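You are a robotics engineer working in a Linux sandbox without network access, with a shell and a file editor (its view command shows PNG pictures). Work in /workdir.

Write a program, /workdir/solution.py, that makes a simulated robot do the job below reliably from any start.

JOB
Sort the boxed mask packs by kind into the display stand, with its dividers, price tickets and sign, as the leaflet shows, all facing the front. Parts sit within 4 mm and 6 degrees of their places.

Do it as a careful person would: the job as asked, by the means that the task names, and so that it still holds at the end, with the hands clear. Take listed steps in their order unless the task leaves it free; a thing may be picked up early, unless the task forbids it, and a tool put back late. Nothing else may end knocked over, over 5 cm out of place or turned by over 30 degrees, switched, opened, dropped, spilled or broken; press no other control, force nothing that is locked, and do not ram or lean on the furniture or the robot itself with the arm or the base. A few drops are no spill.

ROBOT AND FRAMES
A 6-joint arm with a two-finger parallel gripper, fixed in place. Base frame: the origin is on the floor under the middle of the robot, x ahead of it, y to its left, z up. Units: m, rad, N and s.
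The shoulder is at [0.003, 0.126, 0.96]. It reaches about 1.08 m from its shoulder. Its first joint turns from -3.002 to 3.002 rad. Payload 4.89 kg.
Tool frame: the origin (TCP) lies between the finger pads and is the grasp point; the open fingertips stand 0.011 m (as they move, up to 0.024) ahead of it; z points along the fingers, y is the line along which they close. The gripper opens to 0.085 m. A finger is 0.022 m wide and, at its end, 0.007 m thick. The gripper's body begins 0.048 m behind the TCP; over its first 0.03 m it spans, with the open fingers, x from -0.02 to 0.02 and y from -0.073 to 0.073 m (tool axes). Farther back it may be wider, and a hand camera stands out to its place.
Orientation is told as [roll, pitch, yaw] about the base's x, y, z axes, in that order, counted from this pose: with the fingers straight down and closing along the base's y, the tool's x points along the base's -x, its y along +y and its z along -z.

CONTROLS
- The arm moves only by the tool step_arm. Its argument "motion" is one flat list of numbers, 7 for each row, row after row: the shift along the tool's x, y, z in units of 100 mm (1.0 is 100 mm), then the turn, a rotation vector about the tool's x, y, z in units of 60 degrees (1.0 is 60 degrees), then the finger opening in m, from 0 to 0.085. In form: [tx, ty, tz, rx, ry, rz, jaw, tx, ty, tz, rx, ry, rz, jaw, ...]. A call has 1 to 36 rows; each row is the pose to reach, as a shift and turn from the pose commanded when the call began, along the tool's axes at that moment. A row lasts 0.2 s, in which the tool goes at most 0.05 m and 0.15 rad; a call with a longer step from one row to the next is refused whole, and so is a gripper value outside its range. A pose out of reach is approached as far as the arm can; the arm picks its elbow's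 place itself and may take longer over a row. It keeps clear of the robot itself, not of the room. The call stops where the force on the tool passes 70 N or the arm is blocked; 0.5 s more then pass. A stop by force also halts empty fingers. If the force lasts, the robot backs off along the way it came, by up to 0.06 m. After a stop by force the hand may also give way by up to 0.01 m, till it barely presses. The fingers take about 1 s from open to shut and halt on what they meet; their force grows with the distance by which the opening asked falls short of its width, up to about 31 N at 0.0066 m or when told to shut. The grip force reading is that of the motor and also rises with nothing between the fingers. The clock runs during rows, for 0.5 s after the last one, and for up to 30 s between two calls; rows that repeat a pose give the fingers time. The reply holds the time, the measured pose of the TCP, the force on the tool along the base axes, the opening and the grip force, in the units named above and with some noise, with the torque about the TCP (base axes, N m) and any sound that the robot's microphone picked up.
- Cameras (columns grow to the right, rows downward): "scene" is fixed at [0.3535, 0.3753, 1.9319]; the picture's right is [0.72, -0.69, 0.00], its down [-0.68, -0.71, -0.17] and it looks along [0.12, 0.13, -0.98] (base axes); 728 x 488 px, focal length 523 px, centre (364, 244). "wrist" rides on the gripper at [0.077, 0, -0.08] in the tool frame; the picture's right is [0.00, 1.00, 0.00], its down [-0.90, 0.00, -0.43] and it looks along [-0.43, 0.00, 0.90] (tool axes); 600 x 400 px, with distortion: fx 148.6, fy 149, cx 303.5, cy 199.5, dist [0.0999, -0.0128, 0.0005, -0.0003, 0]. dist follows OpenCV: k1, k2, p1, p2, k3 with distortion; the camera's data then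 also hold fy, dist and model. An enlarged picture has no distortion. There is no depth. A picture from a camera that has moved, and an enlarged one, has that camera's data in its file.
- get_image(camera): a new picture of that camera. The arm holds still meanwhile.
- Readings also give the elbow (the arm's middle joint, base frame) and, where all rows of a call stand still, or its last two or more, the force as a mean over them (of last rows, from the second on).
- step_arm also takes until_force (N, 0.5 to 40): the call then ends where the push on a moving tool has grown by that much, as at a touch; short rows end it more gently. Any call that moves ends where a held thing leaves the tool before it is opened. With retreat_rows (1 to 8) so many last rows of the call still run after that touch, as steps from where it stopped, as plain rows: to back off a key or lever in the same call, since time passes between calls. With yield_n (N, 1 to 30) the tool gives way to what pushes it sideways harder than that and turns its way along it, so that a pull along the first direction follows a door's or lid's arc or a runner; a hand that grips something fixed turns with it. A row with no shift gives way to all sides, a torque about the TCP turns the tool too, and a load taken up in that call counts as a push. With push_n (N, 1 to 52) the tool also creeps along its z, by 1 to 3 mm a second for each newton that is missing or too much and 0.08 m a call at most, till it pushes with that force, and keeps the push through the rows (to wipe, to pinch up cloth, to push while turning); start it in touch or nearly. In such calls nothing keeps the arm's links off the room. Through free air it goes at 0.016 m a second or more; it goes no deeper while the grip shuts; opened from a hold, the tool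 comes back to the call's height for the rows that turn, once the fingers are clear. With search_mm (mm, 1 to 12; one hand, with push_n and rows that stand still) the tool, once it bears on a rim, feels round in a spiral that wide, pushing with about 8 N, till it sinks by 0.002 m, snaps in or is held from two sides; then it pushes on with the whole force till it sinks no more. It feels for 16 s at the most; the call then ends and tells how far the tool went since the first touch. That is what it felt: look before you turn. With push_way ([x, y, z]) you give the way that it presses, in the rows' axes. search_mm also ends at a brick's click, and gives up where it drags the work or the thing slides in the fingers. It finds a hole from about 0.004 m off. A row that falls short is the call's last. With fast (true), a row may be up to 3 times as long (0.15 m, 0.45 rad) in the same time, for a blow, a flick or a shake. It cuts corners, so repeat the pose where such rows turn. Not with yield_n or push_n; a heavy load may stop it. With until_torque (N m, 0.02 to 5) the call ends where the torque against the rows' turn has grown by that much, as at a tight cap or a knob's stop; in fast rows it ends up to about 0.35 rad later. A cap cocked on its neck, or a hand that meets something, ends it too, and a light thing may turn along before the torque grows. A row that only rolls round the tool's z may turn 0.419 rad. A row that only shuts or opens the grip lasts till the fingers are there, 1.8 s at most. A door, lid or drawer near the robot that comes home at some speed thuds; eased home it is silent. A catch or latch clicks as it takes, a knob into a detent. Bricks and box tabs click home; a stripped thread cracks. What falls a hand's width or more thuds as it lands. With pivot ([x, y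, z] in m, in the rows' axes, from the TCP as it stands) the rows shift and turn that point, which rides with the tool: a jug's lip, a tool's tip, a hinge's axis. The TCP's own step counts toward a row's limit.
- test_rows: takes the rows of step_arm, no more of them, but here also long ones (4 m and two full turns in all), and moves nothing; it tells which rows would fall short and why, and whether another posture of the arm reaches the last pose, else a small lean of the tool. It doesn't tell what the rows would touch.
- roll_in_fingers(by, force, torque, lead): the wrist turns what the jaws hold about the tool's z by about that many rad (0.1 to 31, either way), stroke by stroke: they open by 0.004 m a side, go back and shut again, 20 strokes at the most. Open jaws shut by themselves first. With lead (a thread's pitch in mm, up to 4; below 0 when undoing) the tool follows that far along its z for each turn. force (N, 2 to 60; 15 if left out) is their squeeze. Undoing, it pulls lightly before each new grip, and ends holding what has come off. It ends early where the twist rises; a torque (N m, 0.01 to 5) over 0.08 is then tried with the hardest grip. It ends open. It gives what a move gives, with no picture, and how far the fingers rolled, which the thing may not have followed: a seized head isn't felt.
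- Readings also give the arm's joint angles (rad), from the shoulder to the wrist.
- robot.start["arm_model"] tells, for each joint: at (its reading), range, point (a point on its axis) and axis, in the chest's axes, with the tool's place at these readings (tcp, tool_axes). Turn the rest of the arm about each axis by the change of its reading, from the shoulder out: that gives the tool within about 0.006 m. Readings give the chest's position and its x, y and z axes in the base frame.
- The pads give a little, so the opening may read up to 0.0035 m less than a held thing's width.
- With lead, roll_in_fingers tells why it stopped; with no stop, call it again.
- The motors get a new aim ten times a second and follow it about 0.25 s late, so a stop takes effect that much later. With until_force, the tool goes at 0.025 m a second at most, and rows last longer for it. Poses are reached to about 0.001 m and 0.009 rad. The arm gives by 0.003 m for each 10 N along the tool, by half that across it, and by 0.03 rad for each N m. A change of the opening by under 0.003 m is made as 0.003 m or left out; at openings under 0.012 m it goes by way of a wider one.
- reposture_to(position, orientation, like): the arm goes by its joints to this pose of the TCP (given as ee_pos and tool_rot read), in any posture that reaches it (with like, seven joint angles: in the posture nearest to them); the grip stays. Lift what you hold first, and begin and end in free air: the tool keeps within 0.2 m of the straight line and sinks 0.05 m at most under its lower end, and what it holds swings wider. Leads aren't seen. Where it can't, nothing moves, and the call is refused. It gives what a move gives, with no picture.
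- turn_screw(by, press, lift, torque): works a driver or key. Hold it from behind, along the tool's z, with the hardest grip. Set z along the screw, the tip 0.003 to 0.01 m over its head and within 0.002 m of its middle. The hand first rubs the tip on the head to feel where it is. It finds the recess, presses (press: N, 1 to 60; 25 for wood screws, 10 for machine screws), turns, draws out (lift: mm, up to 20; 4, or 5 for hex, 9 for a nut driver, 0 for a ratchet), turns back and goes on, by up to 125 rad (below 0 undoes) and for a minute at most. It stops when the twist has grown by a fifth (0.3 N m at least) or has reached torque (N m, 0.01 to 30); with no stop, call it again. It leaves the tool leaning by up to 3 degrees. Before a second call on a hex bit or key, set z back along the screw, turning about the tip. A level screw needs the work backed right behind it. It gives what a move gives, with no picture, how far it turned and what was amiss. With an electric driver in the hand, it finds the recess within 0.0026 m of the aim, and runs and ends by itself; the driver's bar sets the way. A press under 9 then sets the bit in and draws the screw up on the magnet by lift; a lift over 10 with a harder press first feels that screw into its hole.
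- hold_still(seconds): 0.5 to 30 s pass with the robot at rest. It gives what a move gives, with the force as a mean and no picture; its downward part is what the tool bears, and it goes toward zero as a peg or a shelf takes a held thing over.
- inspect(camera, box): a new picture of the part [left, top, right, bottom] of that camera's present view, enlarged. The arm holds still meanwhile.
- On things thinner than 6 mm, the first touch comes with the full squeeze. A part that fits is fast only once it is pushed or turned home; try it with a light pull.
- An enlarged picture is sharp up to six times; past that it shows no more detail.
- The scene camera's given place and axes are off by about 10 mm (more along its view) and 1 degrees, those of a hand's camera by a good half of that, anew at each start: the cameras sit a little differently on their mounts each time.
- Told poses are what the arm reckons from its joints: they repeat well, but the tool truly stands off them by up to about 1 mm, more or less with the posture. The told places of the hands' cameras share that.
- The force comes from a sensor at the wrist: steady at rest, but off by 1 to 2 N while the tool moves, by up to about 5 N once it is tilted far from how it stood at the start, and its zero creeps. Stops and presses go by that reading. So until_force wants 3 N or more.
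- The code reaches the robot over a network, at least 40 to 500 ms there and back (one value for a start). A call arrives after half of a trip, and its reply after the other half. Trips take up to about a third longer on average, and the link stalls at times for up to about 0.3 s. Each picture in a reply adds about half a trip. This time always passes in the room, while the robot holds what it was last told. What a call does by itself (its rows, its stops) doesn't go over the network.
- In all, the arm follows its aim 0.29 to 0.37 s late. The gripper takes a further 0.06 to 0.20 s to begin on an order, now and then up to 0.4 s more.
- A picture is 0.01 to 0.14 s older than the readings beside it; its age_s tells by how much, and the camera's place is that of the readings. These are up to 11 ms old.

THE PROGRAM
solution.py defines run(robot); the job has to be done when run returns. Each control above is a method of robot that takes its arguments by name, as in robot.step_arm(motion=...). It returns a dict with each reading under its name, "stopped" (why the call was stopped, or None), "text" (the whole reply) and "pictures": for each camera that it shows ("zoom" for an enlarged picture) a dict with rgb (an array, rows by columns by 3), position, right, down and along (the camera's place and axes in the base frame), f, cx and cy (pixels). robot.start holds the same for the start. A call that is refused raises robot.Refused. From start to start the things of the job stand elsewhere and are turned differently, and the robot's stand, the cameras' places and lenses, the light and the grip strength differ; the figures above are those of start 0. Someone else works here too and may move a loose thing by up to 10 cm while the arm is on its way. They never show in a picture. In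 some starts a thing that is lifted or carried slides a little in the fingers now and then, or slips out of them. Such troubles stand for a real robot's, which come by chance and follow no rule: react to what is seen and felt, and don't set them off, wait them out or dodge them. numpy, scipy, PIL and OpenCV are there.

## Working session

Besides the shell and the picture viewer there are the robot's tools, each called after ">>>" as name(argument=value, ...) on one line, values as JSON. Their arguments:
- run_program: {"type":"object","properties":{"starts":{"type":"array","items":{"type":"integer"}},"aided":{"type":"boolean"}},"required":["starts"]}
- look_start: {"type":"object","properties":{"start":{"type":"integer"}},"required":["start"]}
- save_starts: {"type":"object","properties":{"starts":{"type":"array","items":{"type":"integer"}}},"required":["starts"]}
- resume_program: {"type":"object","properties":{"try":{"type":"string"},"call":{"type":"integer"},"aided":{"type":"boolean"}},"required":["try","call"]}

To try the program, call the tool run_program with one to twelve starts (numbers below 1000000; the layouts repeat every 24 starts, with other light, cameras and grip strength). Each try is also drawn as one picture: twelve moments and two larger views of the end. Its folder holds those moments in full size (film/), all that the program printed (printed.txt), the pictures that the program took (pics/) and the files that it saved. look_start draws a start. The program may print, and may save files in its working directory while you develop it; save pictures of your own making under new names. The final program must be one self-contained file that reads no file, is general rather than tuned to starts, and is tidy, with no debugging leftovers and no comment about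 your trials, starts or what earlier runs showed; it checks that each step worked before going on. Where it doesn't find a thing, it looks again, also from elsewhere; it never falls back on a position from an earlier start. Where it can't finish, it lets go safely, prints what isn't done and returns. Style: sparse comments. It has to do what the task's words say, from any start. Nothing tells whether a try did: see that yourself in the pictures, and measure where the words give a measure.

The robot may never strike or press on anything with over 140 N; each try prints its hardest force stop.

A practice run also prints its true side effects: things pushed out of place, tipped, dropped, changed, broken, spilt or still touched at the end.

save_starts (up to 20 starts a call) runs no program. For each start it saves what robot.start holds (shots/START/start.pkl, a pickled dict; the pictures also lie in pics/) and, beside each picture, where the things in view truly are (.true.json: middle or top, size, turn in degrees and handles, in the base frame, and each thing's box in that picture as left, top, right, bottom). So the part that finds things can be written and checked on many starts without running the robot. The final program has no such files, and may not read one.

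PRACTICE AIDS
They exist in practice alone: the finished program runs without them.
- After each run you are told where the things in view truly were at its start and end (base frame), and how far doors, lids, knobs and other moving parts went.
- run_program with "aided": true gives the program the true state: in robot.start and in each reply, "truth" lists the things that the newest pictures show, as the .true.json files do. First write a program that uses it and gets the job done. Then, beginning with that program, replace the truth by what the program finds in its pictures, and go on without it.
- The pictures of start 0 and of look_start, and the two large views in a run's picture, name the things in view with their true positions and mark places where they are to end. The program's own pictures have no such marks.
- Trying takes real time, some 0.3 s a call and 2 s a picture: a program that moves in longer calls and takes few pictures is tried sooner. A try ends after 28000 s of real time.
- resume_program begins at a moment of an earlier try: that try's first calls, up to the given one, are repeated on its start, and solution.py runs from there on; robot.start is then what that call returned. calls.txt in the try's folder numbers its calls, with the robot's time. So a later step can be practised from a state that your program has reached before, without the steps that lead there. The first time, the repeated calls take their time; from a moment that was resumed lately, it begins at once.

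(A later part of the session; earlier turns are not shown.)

```bash
cd /workdir; cat -n dev/p2_see.py
```

```text
     1	
     2	
     3	# Seeing
     4	
     5	# Log colour against the table's: brightness, red over green, blue over green.
     6	PAINTS = {
     7	    "table": (0, 0, 0), "stand": (-0.85, -0.11, 0.19), "rack": (-0.35, -0.02, 0.03),
     8	    "wood": (-0.55, 0.27, -0.3), "divider": (-0.4, 0.08, -0.7), "sign": (-0.45, -0.3, 0.35),
     9	    "cloth": (-0.88, 0.01, 0.03), "kids": (-0.35, -0.62, -0.18), "pale": (0.15, 0, 0.04),
    10	    "pink": (-0.05, 0.55, 0.35),
    11	}
    12	
    13	
    14	def log_colour(rgb):
    15	    r, g, b = np.moveaxis(np.log(np.asarray(rgb, np.float32) + 8), -1, 0)
    16	    return np.stack([(r + g + b) / 3, r - g, b - g], -1)
    17	
    18	
    19	def camera_pose(picture):
    20	    axes = np.stack([picture["right"], picture["down"], picture["along"]], 1)
    21	    return pose(picture["position"], Rotation.from_matrix(axes).as_rotvec())
    22	
    23	
    24	class View:
    25	    """An undistorted picture, with the things that may hide something in it."""
    26	
    27	    def __init__(self, picture, things, mount=np.eye(4)):
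    28	        self.rgb, self.things = picture["rgb"], things
    29	        self.f, self.centre = picture["f"], np.array([picture["cx"], picture["cy"]]) - 0.5
    30	        self.size = np.array(self.rgb.shape[1::-1])
    31	        self.told = camera_pose(picture)
    32	        self.T = self.told @ mount
    33	        self.smooth = cv2.GaussianBlur(np.sqrt(self.rgb.astype(np.float32) + 4), (0, 0), 0.7)
    34	
    35	    def project(self, points, T=np.eye(4)):
    36	        p = apply(inv(self.T) @ T, points)
    37	        return self.f * p[..., :2] / np.maximum(p[..., 2:], 1e-3) + self.centre
    38	
    39	    def unhidden(self, points, things=None):
    40	        free = np.ones(len(points), bool)
    41	        for thing in self.things if things is None else things:
    42	            back = inv(thing.T)
    43	            free[free] = ~thing.shape.hides(apply(back, self.T[:3, 3]), apply(back, points[free]))
    44	        return free
    45	
    46	    def shows(self, points, things=None):
    47	        uv = self.project(points)
    48	        seen = ((uv > 5) & (uv < self.size - 6)).all(1)
    49	        seen[seen] = self.unhidden(points[seen], things)
    50	        return seen
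    51	
    52	    def sample(self, image, uv):
    53	        flat = uv.reshape(len(uv), -1, 2).astype(np.float32)
    54	        values = cv2.remap(image, flat, None, cv2.INTER_LINEAR, borderMode=cv2.BORDER_REPLICATE)
    55	        return values.reshape(uv.shape[:-1] + image.shape[2:])
    56	
    57	    @functools.cached_property
    58	    def blind(self):
    59	        """The picture's border and what the gripper and its load cover."""
    60	        mask = np.pad(np.zeros(self.size[::-1] - 2, np.uint8), 1, constant_values=1)
    61	        for thing in self.things:
    62	            for face in thing.shape.faces if (thing.parent or thing).name == "hand" else ():
    63	                cv2.fillConvexPoly(mask, np.clip(self.project(face, thing.T), -5000, 5000).astype(np.int32), 1)
    64	        return mask > 0
    65	
    66	    @functools.cached_property
    67	    def colours(self):
    68	        colours = log_colour(cv2.GaussianBlur(self.rgb, (0, 0), 1))
    69	        colours[self.blind] = np.median(colours[~self.blind], 0)
    70	        return colours
    71	
    72	    def edge_peaks(self, uv, normals, reach):
    73	        """Offsets along the normals, and the strength of the edge that lies at each."""
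    74	        offsets = np.arange(-np.ceil(reach) - 1, np.ceil(reach) + 1.1, 0.5)
    75	        across = offsets[:, None, None] * normals[:, None, None]
    76	        along = np.arange(-3, 4, 1.5)[:, None] * (normals[:, ::-1] * (1, -1))[:, None, None]
    77	        strip = self.sample(self.smooth, uv[:, None, None] + across + along).mean(2)
    78	        slope = norm(strip[:, 2:] - strip[:, :-2], axis=2)
    79	        a, b, c = slope[:, :-2], slope[:, 1:-1], slope[:, 2:]
    80	        peak = (b >= a) & (b > c) & (b > 0.2)
    81	        exact = offsets[2:-2] + np.where(peak, 0.25 * (a - c) / np.minimum(a - 2 * b + c, -1e-6), 0)
    82	        return exact, np.where(peak, b / (b + 0.5), 0)
    83	
    84	    def nearest_edges(self, uv, normals, reach):
    85	        offsets, strength = self.edge_peaks(uv, normals, reach)
    86	        merit = strength * np.exp(-2 * (offsets / reach) ** 2)
    87	        rows, best = np.arange(len(uv)), merit.argmax(1)
    88	        return offsets[rows, best], strength[rows, best]
    89	
    90	
    91	def likeness(colours, others, spread):
    92	    off = (colours - np.float32(others)) / np.float32(spread)
    93	    return 1 / (1 + np.einsum("...i,...i", off, off))
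    94	
    95	
    96	def paint_cost(colours, paint):
    97	    """How unlike the paint the colours are, from 0 to 1."""
    98	    spread = 0.113 + 0.424 * norm(PAINTS[paint][1:])
    99	    return 1 - likeness(colours, PAINTS[paint], (0.354 if paint == "table" else 0.495, spread, spread))
   100	
   101	
   102	def paint_patches(view, group, count):
   103	    """Points that show on the table beside a holder, on it and on its parts, in its frame."""
   104	    rng, holder = np.random.default_rng(0), group[0]
   105	    low, high = holder.shape.corners.min(0), holder.shape.corners.max(0)
   106	    rim = np.c_[rng.uniform(low[:2] - 0.02, high[:2] + 0.02, (1500, 2)), np.zeros(1500)]
   107	    rim = rim[((rim < low - 0.004) | (rim > high + 0.004))[:, :2].any(1)]
   108	    patches = [("table", apply(holder.T, rim))]
   109	    for thing in group:
   110	        points = apply(thing.T, thing.shape.face_points)
   111	        patches.append((thing.paint, points[points[:, 2] > TABLE + MM]))
   112	    patches = [(paint, points[view.unhidden(points, group)]) for paint, points in patches]
   113	    total = sum(len(points) ** 0.7 for _, points in patches)
   114	    return [(paint, apply(inv(holder.T), rng.permutation(points)[:1 + int(count * len(points) ** 0.7 / total)]))
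   115	            for paint, points in patches if len(points)]
   116	
   117	
   118	def colour_misfit(view, patches, places, yaw):
   119	    total = 0
   120	    for paint, points in patches:
   121	        uv = view.project(places[:, None] + apply(spot(yaw=yaw), points))
   122	        u, v = np.moveaxis(np.clip(uv + 0.5, 0, view.size - 1).astype(int), -1, 0)
   123	        colours, blind = view.colours[v, u], view.blind[v, u]
   124	        if paint == "table":
   125	            table = np.median(colours, 1, keepdims=True)
   126	        off_table = paint_cost(colours - table, "table")
   127	        costs = [off_table if paint == "table" else (paint_cost(colours - table, option) + 1 - off_table) / 2
   128	                 for option in (KINDS if paint == "any" else [paint])]
   129	        total += np.min([np.where(blind, 0.5, cost).sum(1) for cost in costs], 0)
   130	    return total / sum(len(points) for _, points in patches)
   131	
   132	
   133	def sweep_colours(view, group, radius, swing):
   134	    """Shifts and turns a holder to where the picture's colours suit it best; gives the misfit."""
   135	    holder = group[0]
   136	    for step, turn, count in ((0.012, 6 * DEG, 160), (0.005, 2 * DEG, 500), (0.0015, 0.7 * DEG, 800)):
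   137	        patches = paint_patches(view, group, count)
   138	        steps = np.arange(-round(radius / step), round(radius / step) + 1) * step
   139	        places = holder.T[:3, 3] + [(x, y, 0) for x in steps for y in steps if np.hypot(x, y) < radius + step]
   140	        found = []
   141	        for yaw in yaw_of(holder.T) + np.arange(-round(swing / turn), round(swing / turn) + 1) * turn:
   142	            misfit = colour_misfit(view, patches, places, yaw)
   143	            found.append((misfit.min(), yaw, *places[misfit.argmin()]))
   144	        misfit, yaw, *place = min(found)
   145	        holder.T = pose(place, (0, 0, yaw))
   146	        radius, swing = 4 * step, 2 * turn
   147	    return misfit
   148	
   149	
   150	def wood_spots(view, centre):
   151	    """The two places on the table round which most wood shows."""
   152	    steps = np.arange(-0.7, 0.7, 0.004)
   153	    grid = np.stack(np.meshgrid(centre[0] + steps, centre[1] + steps, [TABLE + 0.03]), -1)[:, :, 0]
   154	    colours = view.sample(view.colours, view.project(grid))
   155	    colours -= np.median(colours[100:-100, 100:-100], (0, 1))
   156	    wood = (np.abs(colours[..., 1] - 0.3) < 0.11) & (np.abs(colours[..., 2] + 0.33) < 0.14)
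   157	    density = cv2.GaussianBlur(wood.astype(np.float32), (0, 0), 16)
   158	    for _ in range(2):
   159	        best = grid.reshape(-1, 3)[density.argmax()]
   160	        density[norm(grid - best, axis=2) < 0.25] = 0
   161	        yield best - (0, 0, 0.03)
   162	
   163	
   164	def edge_probes(view, group, frame):
   165	    """The group's edge points that show, in the given frame, and their normals in the picture."""
   166	    points = np.concatenate([apply(t.T, t.shape.edge_points[0]) for t in group])
   167	    directions = np.concatenate([t.shape.edge_points[1] @ t.T[:3, :3].T for t in group])
   168	    seen = view.shows(points)
   169	    points, directions = points[seen], directions[seen]
   170	    run = view.project(points + MM * directions) - view.project(points)
   171	    length = norm(run, axis=1)
   172	    keep = length > 0.2 * np.median(length) if len(length) else []
   173	    return apply(inv(frame), points[keep]), (run[:, ::-1] * (1, -1) / length[:, None])[keep]
   174	
   175	
   176	def edge_rates(view, frame, points, normals):
   177	    """Pixels across each edge for a unit of each of the frame's six motions."""
   178	    uv = view.project(points, frame)
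   179	    moved = [view.project(points, frame @ pose(d[:3], d[3:])) for d in 1e-5 * np.eye(6)]
   180	    return uv, np.stack([((m - uv) * normals).sum(1) * 1e5 for m in moved], 1)
   181	
   182	
   183	def best_step(probes, frame, sweep):
   184	    """The motion on a grid that lays the most probes on edges."""
   185	    chosen = []
   186	    for view, points, normals in probes:
   187	        uv, rates = edge_rates(view, frame, points, normals)
   188	        share = (rates ** 2 / (rates ** 2).sum(0).clip(1e-9))[:, sweep > 0].sum(1) + 1e-9
   189	        rows = np.random.default_rng(0).choice(len(uv), 300 // len(probes), p=share / share.sum())
   190	        chosen.append((view, uv[rows], normals[rows], rates[rows]))
   191	    rates = np.concatenate([rates for *_, rates in chosen])
   192	    counts = np.ceil(sweep * np.percentile(np.abs(rates), 90, axis=0) / 1.5)
   193	    coarse = max(1, (np.prod(2 * counts + 1) / 1e5) ** (1 / (sweep > 0).sum()))
   194	    counts = np.ceil(counts / coarse).astype(int)
   195	    grid = np.array(list(itertools.product(*[np.arange(-n, n + 1) * s / max(n, 1) for n, s in zip(counts, sweep)])))
   196	    reach = min(np.ceil((np.abs(rates) @ sweep).max()) + 2, 120)
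   197	    response = np.concatenate([view.edge_peaks(uv, normals, reach)[1] for view, uv, normals, _ in chosen])
   198	    response = gaussian_filter1d(response, 2.2 * coarse, axis=1)
   199	    middle, rows = response.shape[1] // 2, np.arange(len(rates))
   200	    score = np.concatenate([
   201	        response[rows, np.clip(2 * part @ rates.T + middle + 0.5, 0, 2 * middle).astype(int)].sum(1)
   202	        for part in np.array_split(grid, len(grid) // 5000 + 1)])
   203	    return grid[(score * (1 - 0.02 * ((grid / sweep.clip(1e-9)) ** 2).sum(1))).argmax()]
   204	
   205	
   206	def align(views, group, sweep, slack, pivot=np.eye(4)):
   207	    """Moves group[0] so that the group's edges lie on the pictures'; gives the share that do.
   208	
   209	    sweep (how far to search) and slack (how far to trust the old pose) are in mm and degrees,
   210	    along and about the axes of the pivot, a frame given in the thing's own.
   211	    """
   212	    units = np.repeat((MM, DEG), 3)
   213	    sweep, slack = units * sweep, units * slack
   214	    thing, start, free = group[0], group[0].T @ pivot, slack > 0
   215	
   216	    def showing():
   217	        probes = [(view, *edge_probes(view, group, thing.T @ pivot)) for view in views]
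   218	        return [probe for probe in probes if len(probe[1]) >= 12]
   219	
   220	    if not (probes := showing()):
   221	        return 0.0
   222	    step = best_step(probes, start, sweep)
   223	    thing.T = start @ pose(step[:3], step[3:]) @ inv(pivot)
   224	    if not (probes := showing()):
   225	        return 0.0
   226	    for reach in (4, 3, 2.5, 2, 2):
   227	        found = []
   228	        for view, points, normals in probes:
   229	            uv, rates = edge_rates(view, thing.T @ pivot, points, normals)
   230	            found.append((rates, *view.nearest_edges(uv, normals, reach)))
   231	        rates, offsets, strength = map(np.concatenate, zip(*found))
   232	        weighted = rates[:, free].T * strength / (1 + (3 * offsets / reach) ** 2)
   233	        prior = slack[free] ** -2
   234	        step[free] += np.linalg.solve(weighted @ rates[:, free] + np.diag(prior),
   235	                                      weighted @ offsets - prior * step[free])
   236	        thing.T = start @ pose(step[:3], step[3:]) @ inv(pivot)
   237	    weights = rates[:, sweep > 0] ** 2
   238	    return float((((strength > 0) & (np.abs(offsets) < 1.5)) @ weights / weights.sum(0).clip(1e-9)).min())
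   239	
   240	
   241	def near_corners(part):
   242	    """The upper and lower corner of a held part's narrow side on the camera's side."""
   243	    corners = part.shape.corners
   244	    end = corners[np.sign(part.local[0, 0]) * corners[:, 0] > corners[:, 0].max() - MM] * (1, 0, 1)
   245	    return end[[end[:, 2].argmax(), end[:, 2].argmin()]]
   246	
   247	
   248	def slid(held, down, turn):
   249	    """The motion, in the tool's frame, of a held part that slides toward its foot and turns about the pads."""
   250	    return turned_about(np.eye(4), (0, 0, 0.008), (0, turn, 0)) @ pose(-down * held[:3, 2])
   251	
   252	
   253	def gauge_slide(views, part, held):
   254	    """How far a part has slid and turned from where it was held, from its near corners against several backgrounds.
   255	
   256	    Going outward from the fingers, the part is plain but for the crease at its upper corner, and ends in an edge.
   257	    """
   258	    hand, pixel = part.parent.T, 1 / views[0].f
   259	    eye, corners = apply(inv(hand), views[0].T[:3, 3]), apply(held, near_corners(part))
   260	    downs, turns = np.arange(-2, 28, 0.5) * MM, np.arange(-45, 45, 0.1) * DEG
   261	    sunk = corners - downs[:, None, None] * held[:3, 2]
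   262	    rays = np.stack([apply(slid(held, 0, turn), sunk) for turn in turns], 1) - eye
   263	    creases, feet = np.moveaxis(np.arctan2(rays[..., 0], rays[..., 2]), -1, 0)
   264	    ends, apart = np.maximum(creases, feet), feet - creases > 16 * pixel
   265	    top, foot = np.arctan2((corners - eye)[:, 0], (corners - eye)[:, 2])
   266	    angles = np.arange(top - 0.1, max(top, foot) + 0.35, pixel)
   267	    share = np.clip((angles - top) / max(foot - top, 0.05), 0, 1)
   268	    depth = 1 / np.interp(share, (0, 1), 1 / (corners[:, 2] - eye[2]))
   269	    z = eye[2] + depth
   270	    middle = np.stack([eye[0] + depth * np.tan(angles), np.interp(z, corners[:, 2], corners[:, 1]), z], 1)
   271	    across = np.linspace(-0.4, 0.4, 21)[:, None] * (0, part.shape.corners[:, 1].max(), 0)
   272	    scores = []
   273	    for veer in np.linspace(-1.5, 1.5, 7):
   274	        line = middle + (0.3 + 0.7 * share[:, None]) * (0, veer * MM, 0)
   275	        strips = np.array([view.sample(view.rgb.astype(np.float32), view.project(line[:, None] + across, hand)).mean(1)
   276	                           for view in views])
   277	        slopes = gaussian_filter1d(strips, 1.5, axis=1, order=1)
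   278	        slopes = norm(slopes - median_filter(slopes, (1, 21, 1)), axis=2)
   279	        strength = slopes ** 2 / (slopes ** 2 + max(4 * np.median(slopes), 2) ** 2)
   280	        peaks = np.where(slopes == maximum_filter1d(slopes, 7, axis=1), strength, 0)
   281	        edge = 2.5 * gaussian_filter1d(peaks.mean(0) + peaks.max(0), 2)
   282	        changing = np.ptp(np.log(strips.mean(2) + 8), axis=0)
   283	        clutter = np.cumsum(np.clip(peaks.max(0) - 0.3, 0, 1) + 0.1 * np.clip(changing - 0.3, 0, 0.5))
   284	        before, after = [np.interp(creases + aside * pixel, angles, clutter) for aside in (-7, 7)]
   285	        crease = np.interp(creases, angles, edge, 0, 0) + after - before
   286	        end = 2 * np.interp(ends, angles, edge, 0, 0) - np.interp(ends - 10 * pixel, angles, clutter)
   287	        scores.append(end + apart * crease)
   288	    rarity = np.log1p((downs[:, None] / 0.005) ** 2) + np.log1p((turns / (1.5 * DEG)) ** 2)
   289	    score = np.max(scores, 0) - 0.12 * rarity
   290	    down, turn = np.unravel_index(score.argmax(), score.shape)
   291	    return slid(held, downs[down], turns[turn]), score.max()
   292	
   293	
   294	def print_slide(first, view, held):
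   295	    """How a ticket has moved in the fingers since the first view, from its print; and how well the prints agree."""
   296	    side = np.sign(apply(inv(held), CAMERA[:3, 3])[1])
   297	    grid = np.stack(np.meshgrid(np.arange(-21, 22, 1.0), [side * 1.4], np.arange(13, 40, 1.5)), -1)[0]
   298	    points = apply(held, grid * MM)
   299	
   300	    def prints(view, motions):
   301	        grey = cv2.GaussianBlur(np.log(view.rgb.mean(2, dtype=np.float32) + 8), (0, 0), 2.5)
   302	        uv = view.project(np.array([apply(motion, points) for motion in motions]), view.told @ inv(CAMERA))
   303	        patches = view.sample(grey, uv)
   304	        patches = (patches - patches.mean(1, keepdims=True)).reshape(len(uv), -1)
   305	        return patches / np.hypot(norm(patches, axis=1, keepdims=True), 1)
   306	
   307	    pattern, best = prints(first, [np.eye(4)])[0], np.array([0, 0.008, 0])
   308	    for steps, counts in (((1.5, 1, 2), (2, 14, 15)), ((0.5, 0.5, 0.6), (4, 6, 6)), ((0.2, 0.2, 0.2), (3, 4, 4))):
   309	        tries = best + np.multiply(steps, (MM, MM, DEG)) * list(itertools.product(*[range(-n, n + 1) for n in counts]))
   310	        agreement = prints(view, [pose((x, 0, 0)) @ slid(held, down, turn) for x, down, turn in tries]) @ pattern
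   311	        best = tries[(agreement - 0.005 * (tries[:, 0] / MM) ** 2).argmax()]
   312	    return pose((best[0], 0, 0)) @ slid(held, *best[1:]), agreement.max()
   313	
   314	
   315	def sighting(view, group):
   316	    """Where the edges of a holder, already aligned, lie in a picture."""
   317	    points, normals = edge_probes(view, group, group[0].T)
   318	    uv = view.project(points, group[0].T)
   319	    offsets, strength = view.nearest_edges(uv, normals, 2)
   320	    found = strength > 0.3
   321	    return view, group[0], points[found], normals[found], (uv + offsets[:, None] * normals)[found]
   322	
   323	
   324	def calibrate(sightings):
   325	    """The camera's error on its mount that, with the holders on the table, explains the sightings."""
   326	    holders = list(dict.fromkeys(holder for _, holder, *_ in sightings))
   327	    starts = [holder.T for holder in holders]
   328	
   329	    def errors(q):
   330	        for holder, start, (x, y, yaw) in zip(holders, starts, q[6:].reshape(-1, 3)):
   331	            holder.T = start @ pose((x, y, 0), (0, 0, yaw))
   332	        out = []
   333	        for view, holder, points, normals, uv in sightings:
   334	            view.T = view.told @ pose(q[:3], q[3:6])
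   335	            out.append(((view.project(points, holder.T) - uv) * normals).sum(1))
   336	        return out
   337	
   338	    q = least_squares(lambda q: np.concatenate([*errors(q), q[:6] / 0.004]), np.zeros(6 + 3 * len(holders)),
   339	                      loss="soft_l1", f_scale=0.7, x_scale=MM).x
   340	    return pose(q[:3], q[3:6]), [np.median(np.abs(error)) for error in errors(q)]
   341	
   342	
   343	def face_patch(view, part, xs, ys, zs):
   344	    """Colours on a grid of a part's points, given in mm; NaN where they are hidden."""
   345	    grid = np.stack(np.meshgrid(xs, ys, zs), -1).reshape(-1, 3)
   346	    points = apply(part.T, grid * MM)
   347	    colours = view.sample(view.rgb.astype(np.float32), view.project(points))
   348	    colours[~view.shows(points)] = np.nan
   349	    return colours.reshape(len(ys), len(xs), len(zs), 3)
   350	
   351	
   352	def base_colour(view, part):
   353	    """The colour of a pack's top, or of a thin part's upper face."""
   354	    x, y, top = part.shape.corners.max(0) / MM
   355	    xs, ys, zs = np.linspace(-0.8 * x, 0.8 * x, 30), np.linspace(-5, 5, 5), [top]
   356	    if part.shape is not PACK:
   357	        ys = [y * np.sign(apply(inv(part.T), view.T[:3, 3])[1])]
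   358	        zs = (70 if part.shape is DIVIDER else top) - np.arange(2, 30)
   359	    colours = face_patch(view, part, xs, ys, zs).reshape(-1, 3)
   360	    colours = colours[~np.isnan(colours[:, 0])]
   361	    return log_colour(np.median(colours, 0) if len(colours) else (0, 0, 0))
   362	
   363	
   364	def title_contrast(view, pack):
   365	    """How much busier the side that faces the camera is at the title's height than in the blank above it."""
   366	    side = np.sign(apply(inv(pack.T), view.T[:3, 3])[1])
   367	    busy = []
   368	    for top in (130, 120):
   369	        face = face_patch(view, pack, np.arange(-37, 37, 0.5), [side * 8.8], top - np.arange(0, 7.5, 0.5))[0]
   370	        rows = face.reshape(len(face), 3, 5, 3).mean(2)
   371	        detail = gaussian_filter1d(rows, 2, axis=0) - gaussian_filter1d(rows, 10, axis=0)
   372	        busy.append(np.sqrt(np.mean(detail ** 2, (0, 2))))
   373	    return np.nan_to_num(busy[1] / (busy[0].mean() + 0.2)).max()
   374	
   375	
   376	def name_kinds(parts):
   377	    """Deals the parts out evenly among the kinds, by their colours."""
   378	    share, left = len(parts) // len(KINDS), list(parts)
   379	    for kind, measure in (("kids", (0, -1, 0)), ("pink", (0, 1, 1)), ("cloth", (-1, 0, 0)), ("pale", (1, 0, 0))):
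   380	        left.sort(key=lambda part: part.colour @ measure)
   381	        for _ in range(share):
   382	            left.pop().paint = kind
   383	
   384	
   385	def print_bands(view, ticket):
   386	    """How busy the side of a ticket that faces the camera is at its foot, its middle and its head."""
   387	    side = np.sign(apply(inv(ticket.T), view.T[:3, 3])[1])
   388	    face = np.log(face_patch(view, ticket, np.arange(-19, 19, 0.5), [side * 1.4], np.arange(44))[0].mean(2) + 8)
   389	    busy = np.std(gaussian_filter1d(face, 1.5, axis=0) - gaussian_filter1d(face, 14, axis=0), axis=0)
   390	    return side, np.array([busy[5:9].mean(), busy[19:26].mean(), busy[35:39].mean()])
   391	
   392	
   393	def read_ticket(views, ticket):
   394	    """Turns a tumbled ticket's pose to agree with its print, a price with a title above it; tells whether it had to."""
   395	    before = ticket.local
   396	    readings = [print_bands(view, ticket) for view in views]
   397	    readings = [reading for reading in readings if np.isfinite(reading[1][1])]
   398	    if not readings:
   399	        return False
   400	    side, (foot, middle, head) = min(readings, key=lambda reading: np.isnan(reading[1]).sum())
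   401	    dbg("   print", side, np.round([foot, middle, head], 3))
   402	    if (middle > 0.06) != (side < 0):
   403	        ticket.local = ticket.local @ spot(yaw=np.pi)
   404	    foot, head = np.nan_to_num([foot, head], nan=0.25 * middle)
   405	    if middle > 0.06 and foot > head:
   406	        ticket.local = turned_about(ticket.local, apply(ticket.local, TICKET.middle), np.pi * ticket.local[:3, 1])
   407	    return ticket.local is not before
   408	
   409	
   410	class Ground:
   411	    """Heights of the things' tops round a place on the table."""
   412	
   413	    def __init__(self, things, place):
   414	        self.origin, heights = place[:2] - 0.5, np.full((500, 500), TABLE, np.float32)
   415	        faces = [apply(thing.T, face) for thing in things for face in thing.shape.faces]
   416	        for face in sorted(faces, key=lambda face: face[:, 2].max()):
   417	            cv2.fillConvexPoly(heights, self.cells(face).astype(np.int32), face[:, 2].max())
   418	        self.heights = cv2.erode(heights, np.ones((3, 3)))
   419	
   420	    def cells(self, points):
   421	        return ((points[..., :2] - self.origin) / 0.002 + 0.5).astype(int)
   422	
   423	    def rise(self, points):
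   424	        """How far each set of points has to be raised to rest on the ground."""
   425	        cells = self.cells(points)
   426	        return (self.heights[cells[..., 1], cells[..., 0]] - points[..., 2]).max(-1)
   427	
   428	    def settled(self, part):
   429	        """The pose near the part's own in which it rests lowest."""
   430	        middle, steps = apply(part.T, part.shape.middle), np.arange(-12, 13) * 0.8 * DEG
   431	        poses = [turned_about(part.T, middle, (x, y, 0)) for x in steps for y in steps]
   432	        rises = self.rise(np.array([apply(T, part.shape.points) for T in poses]))
   433	        best = (rises + 0.004 * np.hypot(steps[:, None], steps).ravel()).argmin()
   434	        return raised(poses[best], rises[best]) if abs(rises[best]) < 0.006 else part.T
   435	
   436	
   437	def lying_turns(shape):
   438	    """The ways in which a flat part may lie or lean; steeply it leans on one of its edges."""
   439	    even = len(shape.corners) == 8
   440	    for slope, ways, spins in ((0, 1, 24), (14, 8, 24), (30, 8, 24), (48, 24, 4), (68, 24, 4), (88, 24, 4)):
   441	        for way, spin, side in itertools.product(range(ways), range(spins // (1 + even)), (1,) if even else (1, -1)):
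   442	            turn = Rotation.from_euler("zxz", (360 * spin / spins, slope, 360 * way / ways), degrees=True)
   443	            yield pose(turn=turn.as_rotvec()) @ pose(turn=(side * 90 * DEG, 0, 0)) @ pose(-shape.middle)
   444	
   445	
   446	def lying_poses(views, part, ground, frame, radius):
   447	    """Resting poses round the frame's origin in which the part's colour fills its outline, the likeliest first."""
   448	    shape = part.shape
   449	    step = np.ptp(shape.corners, axis=0)[::2].min() / 9
   450	    steps = np.arange(-radius, radius, step)
   451	    places = apply(frame, [(x, y, 0) for x in steps for y in steps if np.hypot(x, y) < radius])
   452	    points, directions = shape.edge_points
   453	    rim = np.flatnonzero((points[:, 1] > 0) & (np.abs(directions[:, 1]) < 0.5))
   454	    rim = rim[::len(rim) // 20]
   455	    inward = np.cross(directions[rim], (0, 0.8 * step, 0))
   456	    inward *= np.sign((inward * (shape.middle - points[rim])).sum(1, keepdims=True))
   457	    body = np.r_[shape.corners, shape.points[::len(shape.points) // 50]]
   458	    found = []
   459	    for turn in lying_turns(shape):
   460	        turn = pose(turn=(0, 0, yaw_of(frame))) @ turn
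   461	        places[:, 2] += ground.rise(places[:, None] + apply(turn, body))
   462	        face = points[rim] * (1, np.sign(turn[2, 1]), 1)
   463	        probes = places[:, None, None] + apply(turn, [face + inward, face - inward])
   464	        score = 0
   465	        for view in views:
   466	            inside, outside = np.moveaxis(view.sample(view.colours, view.project(probes)), 1, 0)
   467	            mean = inside.mean(1, keepdims=True)
   468	            edge = 1 - likeness(inside, outside, (0.1, 0.06, 0.06))
   469	            plain = likeness(inside, mean, (0.25, 0.15, 0.15))
   470	            score += (edge * plain * likeness(mean, part.colour, (1.2, 0.4, 0.4))).mean(1)
   471	        found.append((score.max(), pose(places[score.argmax()]) @ turn))
   472	    return [T for _, T in sorted(found, key=lambda entry: -entry[0])]
```

```bash
cd /workdir; cat dev/p1_geo.py; cat dev/p3_arm.py
```

```text
"""Fills the mask display stand in the order of its leaflet."""
import functools
import itertools

import cv2
import numpy as np
from scipy.ndimage import gaussian_filter1d, maximum_filter1d, median_filter
from scipy.optimize import least_squares
from scipy.spatial.transform import Rotation

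MM = 0.001
DEG = np.pi / 180
TABLE = 0.74
KINDS = ("cloth", "kids", "pale", "pink")
LANE = 102.1
POCKETS = ((-35, 8), (3, 30), (41, 52))

inv = np.linalg.inv
norm = np.linalg.norm


# Geometry

def pose(shift=(0, 0, 0), turn=(0, 0, 0)):
    T = np.eye(4)
    T[:3, :3] = Rotation.from_rotvec(turn).as_matrix()
    T[:3, 3] = shift
    return T


def spot(x=0, y=0, z=0, yaw=0):
    """A pose from millimetres and a turn about z."""
    return pose(np.array([x, y, z]) * MM, (0, 0, yaw))


def twist(T):
    return np.r_[T[:3, 3], Rotation.from_matrix(T[:3, :3]).as_rotvec()]


def apply(T, points):
    return np.asarray(points) @ T[:3, :3].T + T[:3, 3]


def raised(T, height):
    return pose((0, 0, height)) @ T


def turned_about(T, point, turn):
    return pose(point, turn) @ pose(-np.asarray(point)) @ T


def yaw_of(T):
    return np.arctan2(-T[0, 1], T[1, 1])


def level(T, height=TABLE):
    return pose((T[0, 3], T[1, 3], height), (0, 0, yaw_of(T)))


def rect(x0, x1, y0, y1, z):
    return [(x0, y0, z), (x1, y0, z), (x1, y1, z), (x0, y1, z)]


class Shape:
    """Convex solids and the edges that show on them; given in mm, kept in m."""

    def __init__(self):
        self.solids, self.faces, self.edges, self.holes = [], [], [], []

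    def outline(self, ring):
        ring = np.array(ring) * MM
        self.edges += list(zip(ring, np.roll(ring, -1, 0)))
        return self

    def hole(self, *bounds):
        self.holes.append(np.array(rect(*bounds)) * MM)
        return self.outline(rect(*bounds))

    def loft(self, *rings):
        for ring in rings:
            self.outline(ring)
        rings = np.array(rings, float) * MM
        faces = [rings[0], rings[-1]]
        for a, b in zip(rings, rings[1:]):
            faces += [np.array([a[i - 1], a[i], b[i], b[i - 1]]) for i in range(len(a))]
            self.edges += list(zip(a, b))
        planes = []
        for face in faces:
            n = np.cross(face, np.roll(face, -1, 0)).sum(0)
            n *= np.sign(n @ (face.mean(0) - rings.mean((0, 1)))) / norm(n)
            planes.append([*n, -n @ face.mean(0)])
        self.solids.append(np.array(planes))
        self.faces += faces
        return self

    def box(self, x0, x1, y0, y1, z0, z1):
        return self.loft(rect(x0, x1, y0, y1, z0), rect(x0, x1, y0, y1, z1))

    def along_x(self, x0, x1, profile):
        return self.loft(*[[(x, y, z) for y, z in profile] for x in (x0, x1)])

    def along_y(self, y0, y1, profile):
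        return self.loft(*[[(x, y, z) for x, z in profile] for y in (y0, y1)])

    def corners(self):
        return np.unique(np.concatenate(self.faces), axis=0)

    def middle(self):
        return (self.corners.min(0) + self.corners.max(0)) / 2

    def edge_points(self):
        """Points every few mm along the edges, with the edges' directions."""
        points, directions = [], []
        for a, b in self.edges:
            count = max(1, int(norm(b - a) / (4 * MM)))
            points += [a + (b - a) * (i + 0.5) / count for i in range(count)]
            directions += [(b - a) / norm(b - a)] * count
        return np.array(points), np.array(directions)

    def face_points(self):
        rng, points = np.random.default_rng(0), []
        for face in self.faces:
            for b, c in zip(face[1:], face[2:]):
                area = np.cross(b - face[0], c - face[0]) * (1, 1, 3)
                count = rng.poisson(norm(area) / (12 * MM) ** 2)
                points.append(rng.dirichlet((1, 1, 1), count) @ [face[0], b, c])
        return np.concatenate(points)

    def points(self):
        faces = self.face_points
        for hole in self.holes:
            faces = faces[((faces < hole.min(0) - MM) | (faces > hole.max(0) + MM)).any(1)]
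        return np.r_[self.edge_points[0], faces]

    def hides(self, eye, points):
        out = np.zeros(len(points), bool)
        for planes in self.solids:
            a = planes[:, :3] @ eye + planes[:, 3] + 0.3 * MM
            b = points @ planes[:, :3].T + planes[:, 3] + 0.3 * MM
            t = a / np.where(a == b, 1e-12, a - b)
            enter = np.where(a > 0, np.where(b < 0, t, 2.0), 0.0).max(1)
            leave = np.where((a <= 0) & (b > 0), t, 1.0).min(1)
            out |= enter < leave
        return out

    def gap(self, points):
        """Least distance of the points from the solids, below zero inside."""
        return min((points @ s[:, :3].T + s[:, 3]).max(1).min(initial=1.0) for s in self.solids)


def stand_shape():
    s = Shape().box(-206.5, 206.5, -90.7, 90.7, 0, 8)
    for side in (-1, 1):
        s.along_x(side * 202.8, side * 206.5, [(-54, 8), (60, 8), (60, 100), (-54, 52)])
    s.along_x(-202.8, 202.8, [(-54, 8), (-45.5, 8), (-45.5, 39), (-47.4, 42), (-54, 42)])
    s.along_x(-202.8, 202.8, [(60, 8), (51.5, 8), (51.5, 83), (53.4, 86), (60, 86)])
    for lane in range(4):
        x0 = max((lane - 2) * LANE + 2.1, -202.8)
        x1 = min((lane - 1) * LANE - 2.1, 202.8)
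        for y, floor in POCKETS[:2]:
            s.loft(rect(x0, x1, y + 10.5, y + 27.5, floor), rect(x0, x1, y + 10.5, y + 27.5, floor + 45),
                   rect(x0 + 2, x1 - 2, y + 12.4, y + 25.6, floor + 48.2))
            s.box(x0, x1, y + 27.5, y + 48.5, 8, floor + 22)
        x = (lane - 1.5) * LANE
        s.hole(x - 30.2, x + 30.2, -84.1, -77.9, 21)
    s.box(-200.3, 200.3, -89, -73, 8, 21)
    return s.box(-24, 24, 74, 90, 8, 190).hole(-16.3, 16.3, 77.3, 86.7, 190)


def rack_shape():
    s = Shape().box(-180.6, 180.6, -50.4, 50.4, 0, 2)
    s.box(-175, 175, -46.8, -29.2, 2, 16.8).box(-175, 175, -8.8, 8.8, 2, 24.8)
    for x in (-135, -45, 45, 135):
        s.hole(x - 30.7, x + 30.7, -41.4, -34.6, 16.8)
    for x in (-120, 0, 120):
        s.hole(x - 50.2, x + 50.2, -3.5, 3.5, 24.8)
    return s.box(-40, 40, 29.3, 46.7, 2, 33.3)


def tray_shape():
    s = Shape().box(-55, 55, -130, 130, 0, 42)
    for y in np.arange(-2.5, 3) * 43:
        s.hole(-51, 51, y - 12.2, y + 12.2, 42)
    return s


@functools.lru_cache(None)
def finger_shape(opening_mm):
    s, half = Shape(), opening_mm / 2
    tip = fingertip(opening_mm * MM) / MM
    for side in (-1, 1):
        def ring(width, inner, outer, z):
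            return rect(-width, width, side * inner, side * outer, z)
        s.loft(ring(11, half, half + 7, tip), ring(11, half, half + 13, tip - 37))
        s.loft(ring(14, half + 1, half + 13, tip - 37), ring(14, half + 1, half + 30, tip - 49))
        s.loft(ring(20, half + 2, half + 30, tip - 49), ring(20, 5, 70, -62))
    return s.box(-20, 20, -73, 73, -78, -62).box(-20, 20, -42, 42, -62, -48)


def fingertip(opening):
    """How far the fingertips stand ahead of the TCP."""
    return np.sqrt(0.0575 ** 2 - (opening / 2 - 0.0055) ** 2) - 0.033


STAND, RACK, TRAY = stand_shape(), rack_shape(), tray_shape()
PACK = Shape().box(-46.8, 46.8, -8.8, 8.8, 0, 135)
DIVIDER = Shape().along_y(-1.5, 1.5, [(-47.4, 0), (47.4, 0), (47.4, 108.3), (40, 113), (-47.4, 70)])
TICKET = Shape().box(-27.8, 27.8, -1.4, 1.4, 0, 43.8)
SIGN = Shape().box(-100, 100, -1.9, 1.9, 25.8, 84.8).box(-13, 13, -1.9, 1.9, 0, 25.8)
PALM = Shape().box(-38, 38, -70, 70, -95, -78).box(-42, 42, -45, 45, -190, -95)
PALM.box(-47, 0, -25, 25, -110, -83).box(38, 102, -22, 22, -118, -68)


class Thing:
    """A shape whose pose is kept relative to whatever carries it. Its front is its -y side."""

    def __init__(self, name, shape, paint, parent=None, local=np.eye(4)):
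        self.name, self.shape, self.paint = name, shape, paint
        self.parent, self.local, self.colour = parent, local, None

    @property
    def T(self):
        return self.local if self.parent is None else self.parent.T @ self.local

    @T.setter
    def T(self, T):
        self.local = T if self.parent is None else inv(self.parent.T) @ T

    @property
    def corners(self):
        return apply(self.T, self.shape.corners)


# Moving

DOWN = pose(turn=(0, np.pi, 0))
CAMERA = spot(77, 0, -79.4, 90 * DEG) @ pose(turn=(-0.445, 0, 0))
CLEAR = TABLE + 0.21
SPAN = 0.8145


class Trouble(Exception):
    """A step did not work."""


class Moved(Trouble):
    """A holder has been found anew."""


class Arm:
    def __init__(self, robot, stand):
        self.robot, self.stand, start = robot, stand, robot.start
        self.shoulder = np.add(start["chest position"], start["arm_model"]["point"][0])
        self.hand = Thing("hand", finger_shape(85), None)
        self.offset, self.jaw, self.top, self.berth = np.zeros(3), 0.085, CLEAR, 0.0
        self.note(start)

    def note(self, reply):
        turn = Rotation.from_euler("xyz", reply["tool_rot"]).as_rotvec()
        self.hand.T = pose(self.offset + reply["ee_pos"], turn) @ DOWN
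        self.width = reply["gripper_width"]
        self.hand.shape = finger_shape(round(self.width / MM))

    def wrist(self, position, axis):
        """The centres of the three wrist joints, from the hand inward."""
        last = position - 0.2417 * axis
        x, y, _ = last - self.shoulder
        bearing = np.arctan2(y, x) - np.arcsin(min(0.127 / np.hypot(x, y), 1))
        side = np.array([-np.sin(bearing), np.cos(bearing), 0])
        link = np.cross(axis, side)
        middle = last - 0.1 * link / norm(link)
        return np.array([last, middle, middle - 0.127 * side])

    def span(self, T):
        return norm(self.wrist(T[:3, 3], T[:3, 2])[2] - self.shoulder)

    def cramped(self, T):
        """Whether the wrist is so near the shoulder that the arm would meet the robot's body."""
        x, y, z = self.wrist(T[:3, 3], T[:3, 2])[2] - self.shoulder
        least = np.interp(z, (-0.25, -0.08, 0.15, 0.2, 0.3, 0.4), (0.34, 0.185, 0.185, 0.228, 0.272, 0.295))
        return np.hypot(x, y) < least + self.berth

    def roll(self, T):
        """The angle of the last joint."""
        last, middle, _ = self.wrist(T[:3, 3], T[:3, 2])
        return np.arctan2((last - middle) @ T[:3, 1], (middle - last) @ T[:3, 0])

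    def rolled(self, position, axis, roll):
        last, middle, _ = self.wrist(position, axis)
        link = (last - middle) / 0.1
        x = -np.cos(roll) * link - np.sin(roll) * np.cross(axis, link)
        return pose(position, Rotation.from_matrix(np.stack([x, np.cross(axis, x), axis], 1)).as_rotvec())

    def leaned(self, T, pivot):
        """The pose, leaned about the pivot toward the stand's front as far as the reach needs."""
        for lean in np.arange(0, 0.9, 0.005):
            leaning = turned_about(T, pivot, lean * self.stand.T[:3, 0])
            if self.span(leaning) <= SPAN:
                break
        return leaning

    def roomy(self, T):
        """The pose, shifted away from the robot as far as the arm needs."""
        while self.cramped(T) and norm(T[:2, 3]) < 0.7:
            T = pose(0.01 * T[:3, 3] * (1, 1, 0) / norm(T[:2, 3])) @ T
        return T

    def lowest(self, T, outline):
        """The lowest point of the hand, the wrist and an outline given in the tool's frame."""
        points = np.r_[apply(T, outline), apply(T, PALM.corners), self.wrist(T[:3, 3], T[:3, 2]) - (0, 0, 0.06)]
        return points[points[:, 2].argmin()]

    def shaft(self, T, outline, top=None):
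        """Poses from this one straight up, until everything is above the top."""
        foot = apply(T, outline)
        foot = foot[foot[:, 2] < foot[:, 2].min() + 0.01].mean(0)
        poses, height = [T], 0
        while (missing := (top or self.top) - self.lowest(poses[-1], outline)[2]) > 0.1 * MM:
            height += min(missing, 0.025)
            poses.append(self.leaned(raised(T, height), foot + (0, 0, height)))
        return poses

    def flight(self, goal, outline):
        """Poses to the goal that keep everything above the top and the last joint in its range."""
        up, down = self.shaft(self.hand.T, outline), self.shaft(goal, outline)[::-1]
        a, b, across = up[-1], down[0], []
        rolls = self.roll(a), self.roll(b)
        count = int(max(norm(b[:3, 3] - a[:3, 3]) / 0.04,
                        np.hypot(rolls[1] - rolls[0], norm(b[:3, 2] - a[:3, 2])) / 0.1)) + 1
        for share in np.arange(1, count) / count:
            T = self.roomy(a + share * (b - a))
            T = self.rolled(T[:3, 3], T[:3, 2] / norm(T[:3, 2]), np.interp(share, (0, 1), rolls))
            across.append(self.shaft(self.leaned(T, self.lowest(T, outline)), outline)[-1])
        return up[1:] + across + down

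    def clearance(self, T, opening, points):
        """How near the hand and wrist come to the points."""
        lowest = self.lowest(T, finger_shape(opening).corners)[2]
        if self.span(T) > SPAN or self.cramped(T) or abs(self.roll(T)) > 2.95 or lowest < TABLE:
            return -1.0
        points = points[points[:, 2] > lowest - 0.01]
        local = apply(inv(T), points)
        local = local[(np.abs(local[:, :2]) < (0.115, 0.085)).all(1)]
        wrist = min(norm(points - joint, axis=1).min(initial=1) for joint in self.wrist(T[:3, 3], T[:3, 2]))
        return min(finger_shape(opening).gap(local), PALM.gap(local) - 4 * MM, wrist - 0.075)

    def move(self, poses, stride=0.04, **stops):
        """Goes through the poses; tells whether it came to the last."""
        rows, last = [], self.hand.T
        for T in poses:
            step = twist(inv(last) @ T)
            count = int(max(norm(step[:3]) / stride, norm(step[3:]) / 0.13)) + 1
            rows += [last @ pose(*np.split(step * (i + 1) / count, 2)) for i in range(count)]
            last = T
        rows.append(last)
        while rows:
            steps = [twist(inv(self.hand.T) @ T) for T in rows[:36]]
            steps = list(itertools.takewhile(lambda step: norm(step[3:]) < 2.8, steps))
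            motion = [[*step[:3] * 10, *step[3:] / (60 * DEG), self.jaw] for step in steps]
            reply = self.robot.step_arm(motion=np.ravel(motion).tolist(), **stops)
            self.note(reply)
            short = norm(self.hand.T[:3, 3] - rows[len(steps) - 1][:3, 3]) > 0.005
            if short and "robot's body" in reply["text"]:
                self.berth += 0.015
            if reply["stopped"] or short and (stops or len(rows) == 1 or "out of reach" in reply["text"]):
                return False
            rows = rows[len(steps) - short:]
        return True

    def set_jaw(self, opening):
        self.jaw = float(opening)
        self.note(self.robot.step_arm(motion=[0, 0, 0, 0, 0, 0, self.jaw] * 2))

    def picture(self, points):
        """An enlarged picture from the hand's camera that holds these points."""
        lens = self.robot.start["pictures"]["wrist"]
        p = apply(inv(self.hand.T @ CAMERA), points)
        xy = np.clip(p[:, :2] / np.maximum(p[:, 2:], 0.01), (-1.3, -1.1), (1.3, 1.1))
        r2 = (xy ** 2).sum(1, keepdims=True)
        uv = lens["f"] * xy * (1 + lens["dist"][0] * r2 + lens["dist"][1] * r2 ** 2) + (lens["cx"], lens["cy"])
        size = np.array(lens["rgb"].shape[1::-1])
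        half = size / 2 * np.clip(1.12 * (np.ptp(uv, axis=0) / size).max(), 1 / 6, 0.8)
        middle = np.clip((uv.min(0) + uv.max(0)) / 2, half, size - half)
        box = np.r_[middle - half, middle + half].round().astype(int).tolist()
        picture = self.robot.inspect(camera="wrist", box=box)["pictures"]["zoom"]
        # The camera's place, not the joints' reckoning, is what all that is seen is measured from.
        told = camera_pose(picture) @ inv(CAMERA)
        self.offset += told[:3, 3] - self.hand.T[:3, 3]
        self.hand.T = told
        return picture
```

```bash
cd /workdir; cp -r dev dev_025; grep -h "   print -\?1" runs/02[1-5]*/dbg.txt runs/019*/dbg.txt 2>/dev/null | head -70; echo; grep -h "print slide" runs/02[1-5]*/dbg.txt | awk '{for(i=1;i<=NF;i++) if($i ~ /\]$/){print $(i+1); break}}' | sort -n | head -30 | tr '\n' ' '; du -sh runs; df -h /workdir | tail -1
```

```text
   print 1.0 [0.017 0.017 0.018]
   print 1.0 [0.014 0.015 0.013]
   print 1.0 [0.006 0.004 0.005]
   print 1.0 [0.009 0.007 0.008]
   print 1.0 [0.005 0.005 0.005]
   print 1.0 [0.008 0.008 0.012]
   print 1.0 [0.005 0.004 0.004]
   print 1.0 [0.011 0.009 0.009]
   print 1.0 [0.006 0.005 0.004]
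   print 1.0 [0.013 0.008 0.009]
   print 1.0 [0.004 0.004 0.005]
   print 1.0 [0.013 0.005 0.007]
   print 1.0 [0.004 0.004 0.005]
   print 1.0 [0.01  0.008 0.007]
   print 1.0 [0.005 0.005 0.006]
   print 1.0 [0.005 0.005 0.005]
   print 1.0 [0.017 0.014 0.008]
   print 1.0 [0.006 0.004 0.004]
   print 1.0 [0.007 0.005 0.01 ]
   print 1.0 [0.005 0.004 0.003]
   print 1.0 [0.006 0.006 0.012]
   print 1.0 [0.006 0.004 0.003]
   print 1.0 [0.007 0.005 0.012]
   print 1.0 [0.005 0.004 0.004]
   print 1.0 [0.008 0.004 0.011]
   print 1.0 [0.004 0.004 0.005]
   print 1.0 [0.019 0.014 0.006]
   print 1.0 [0.004 0.005 0.006]
   print 1.0 [0.009 0.007 0.008]
   print 1.0 [0.006 0.007 0.008]
   print 1.0 [0.013 0.014 0.023]
   print 1.0 [0.029 0.028 0.032]
   print 1.0 [0.016 0.189 0.079]
   print 1.0 [0.002 0.166 0.069]
   print -1.0 [0.009 0.292 0.151]
   print -1.0 [0.005 0.269 0.138]
   print -1.0 [0.034 0.317 0.125]
   print -1.0 [0.007 0.302 0.143]
   print -1.0 [0.005 0.293 0.118]
   print -1.0 [  nan 0.302 0.134]
   print -1.0 [  nan 0.322 0.137]
   print -1.0 [  nan 0.34  0.166]
   print 1.0 [0.152 0.145 0.378]
   print 1.0 [0.088 0.202 0.007]
   print -1.0 [0.012 0.229 0.164]
   print -1.0 [0.007 0.184 0.118]
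   print -1.0 [0.016 0.249 0.145]
   print -1.0 [0.007 0.17  0.114]
   print -1.0 [0.03  0.222 0.121]
   print -1.0 [0.01  0.169 0.112]
   print -1.0 [0.01  0.165 0.103]
   print -1.0 [  nan 0.245 0.143]
   print -1.0 [  nan 0.235 0.139]
   print -1.0 [  nan 0.224 0.125]
   print 1.0 [0.009 0.005 0.005]
   print 1.0 [0.01  0.007 0.008]
   print 1.0 [0.005 0.004 0.007]
   print 1.0 [0.004 0.009 0.008]
   print 1.0 [  nan 0.005 0.004]
   print -1.0 [  nan 0.352 0.144]
   print -1.0 [  nan 0.037 0.027]
   print 1.0 [  nan 0.134 0.095]
   print 1.0 [0.005 0.005 0.005]
   print 1.0 [0.007 0.007 0.006]
   print 1.0 [0.008 0.008 0.011]
   print 1.0 [0.001 0.23  0.09 ]
   print -1.0 [0.004 0.377 0.133]
   print -1.0 [0.005 0.32  0.132]
   print -1.0 [0.002 0.331 0.134]
   print 1.0 [0.091 0.227 0.002]

0.3 0.3 0.34 0.47 0.56 0.61 0.62 0.7 0.75 0.79 0.86 0.86 0.9 0.92 0.93 0.93 0.94 0.94 0.94 0.95 0.95 0.95 0.95 0.95 0.95 0.95 0.95 0.95 0.95 0.95 6.7G	runs
/dev/vda        252G  8.9G   73G  11% /
```

```bash
cd /workdir; grep -n "   print -\?1" runs/025_start112/dbg.txt | tail -20; grep -h "print slide" runs/02[1-5]*/dbg.txt | grep -E "\] 0\.(7|8)[0-9]? " 
```

```text
331:   print 1.0 [0.001 0.23  0.09 ]
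334:   print -1.0 [0.004 0.377 0.133]
345:   print -1.0 [0.005 0.32  0.132]
349:   print -1.0 [0.002 0.331 0.134]
565:   print 1.0 [0.091 0.227 0.002]
568:   print -1.0 [0.003 0.376 0.139]
578:   print -1.0 [0.005 0.32  0.133]
582:   print -1.0 [0.001 0.329 0.129]
591:   print -1.0 [  nan 0.371 0.08 ]
   print slide [0. 0. 0. 0. 0. 0.] 0.79  TRUE-EST 0.7 0.1 -2.2 95.6 tilt 90/90.0
   print slide [ 0.   0.   0.   0.  -0.2  0. ] 0.75  TRUE-EST -0.2 1.6 0.7 168.6 tilt 94/91.9
   print slide [ 0.   0.   0.   0.  -0.2  0. ] 0.86  TRUE-EST 0.8 0.4 1.1 -43.0 tilt 91/89.9
   print slide [0. 0. 0. 0. 0. 0.] 0.7  TRUE-EST -1.9 -0.1 -0.1 32.8 tilt 90/89.7
   print slide [ 0.1  0.   0.   0.  -0.4  0. ] 0.86  TRUE-EST -0.1 -0.1 -0.1 -26.0 tilt 90/89.8
```

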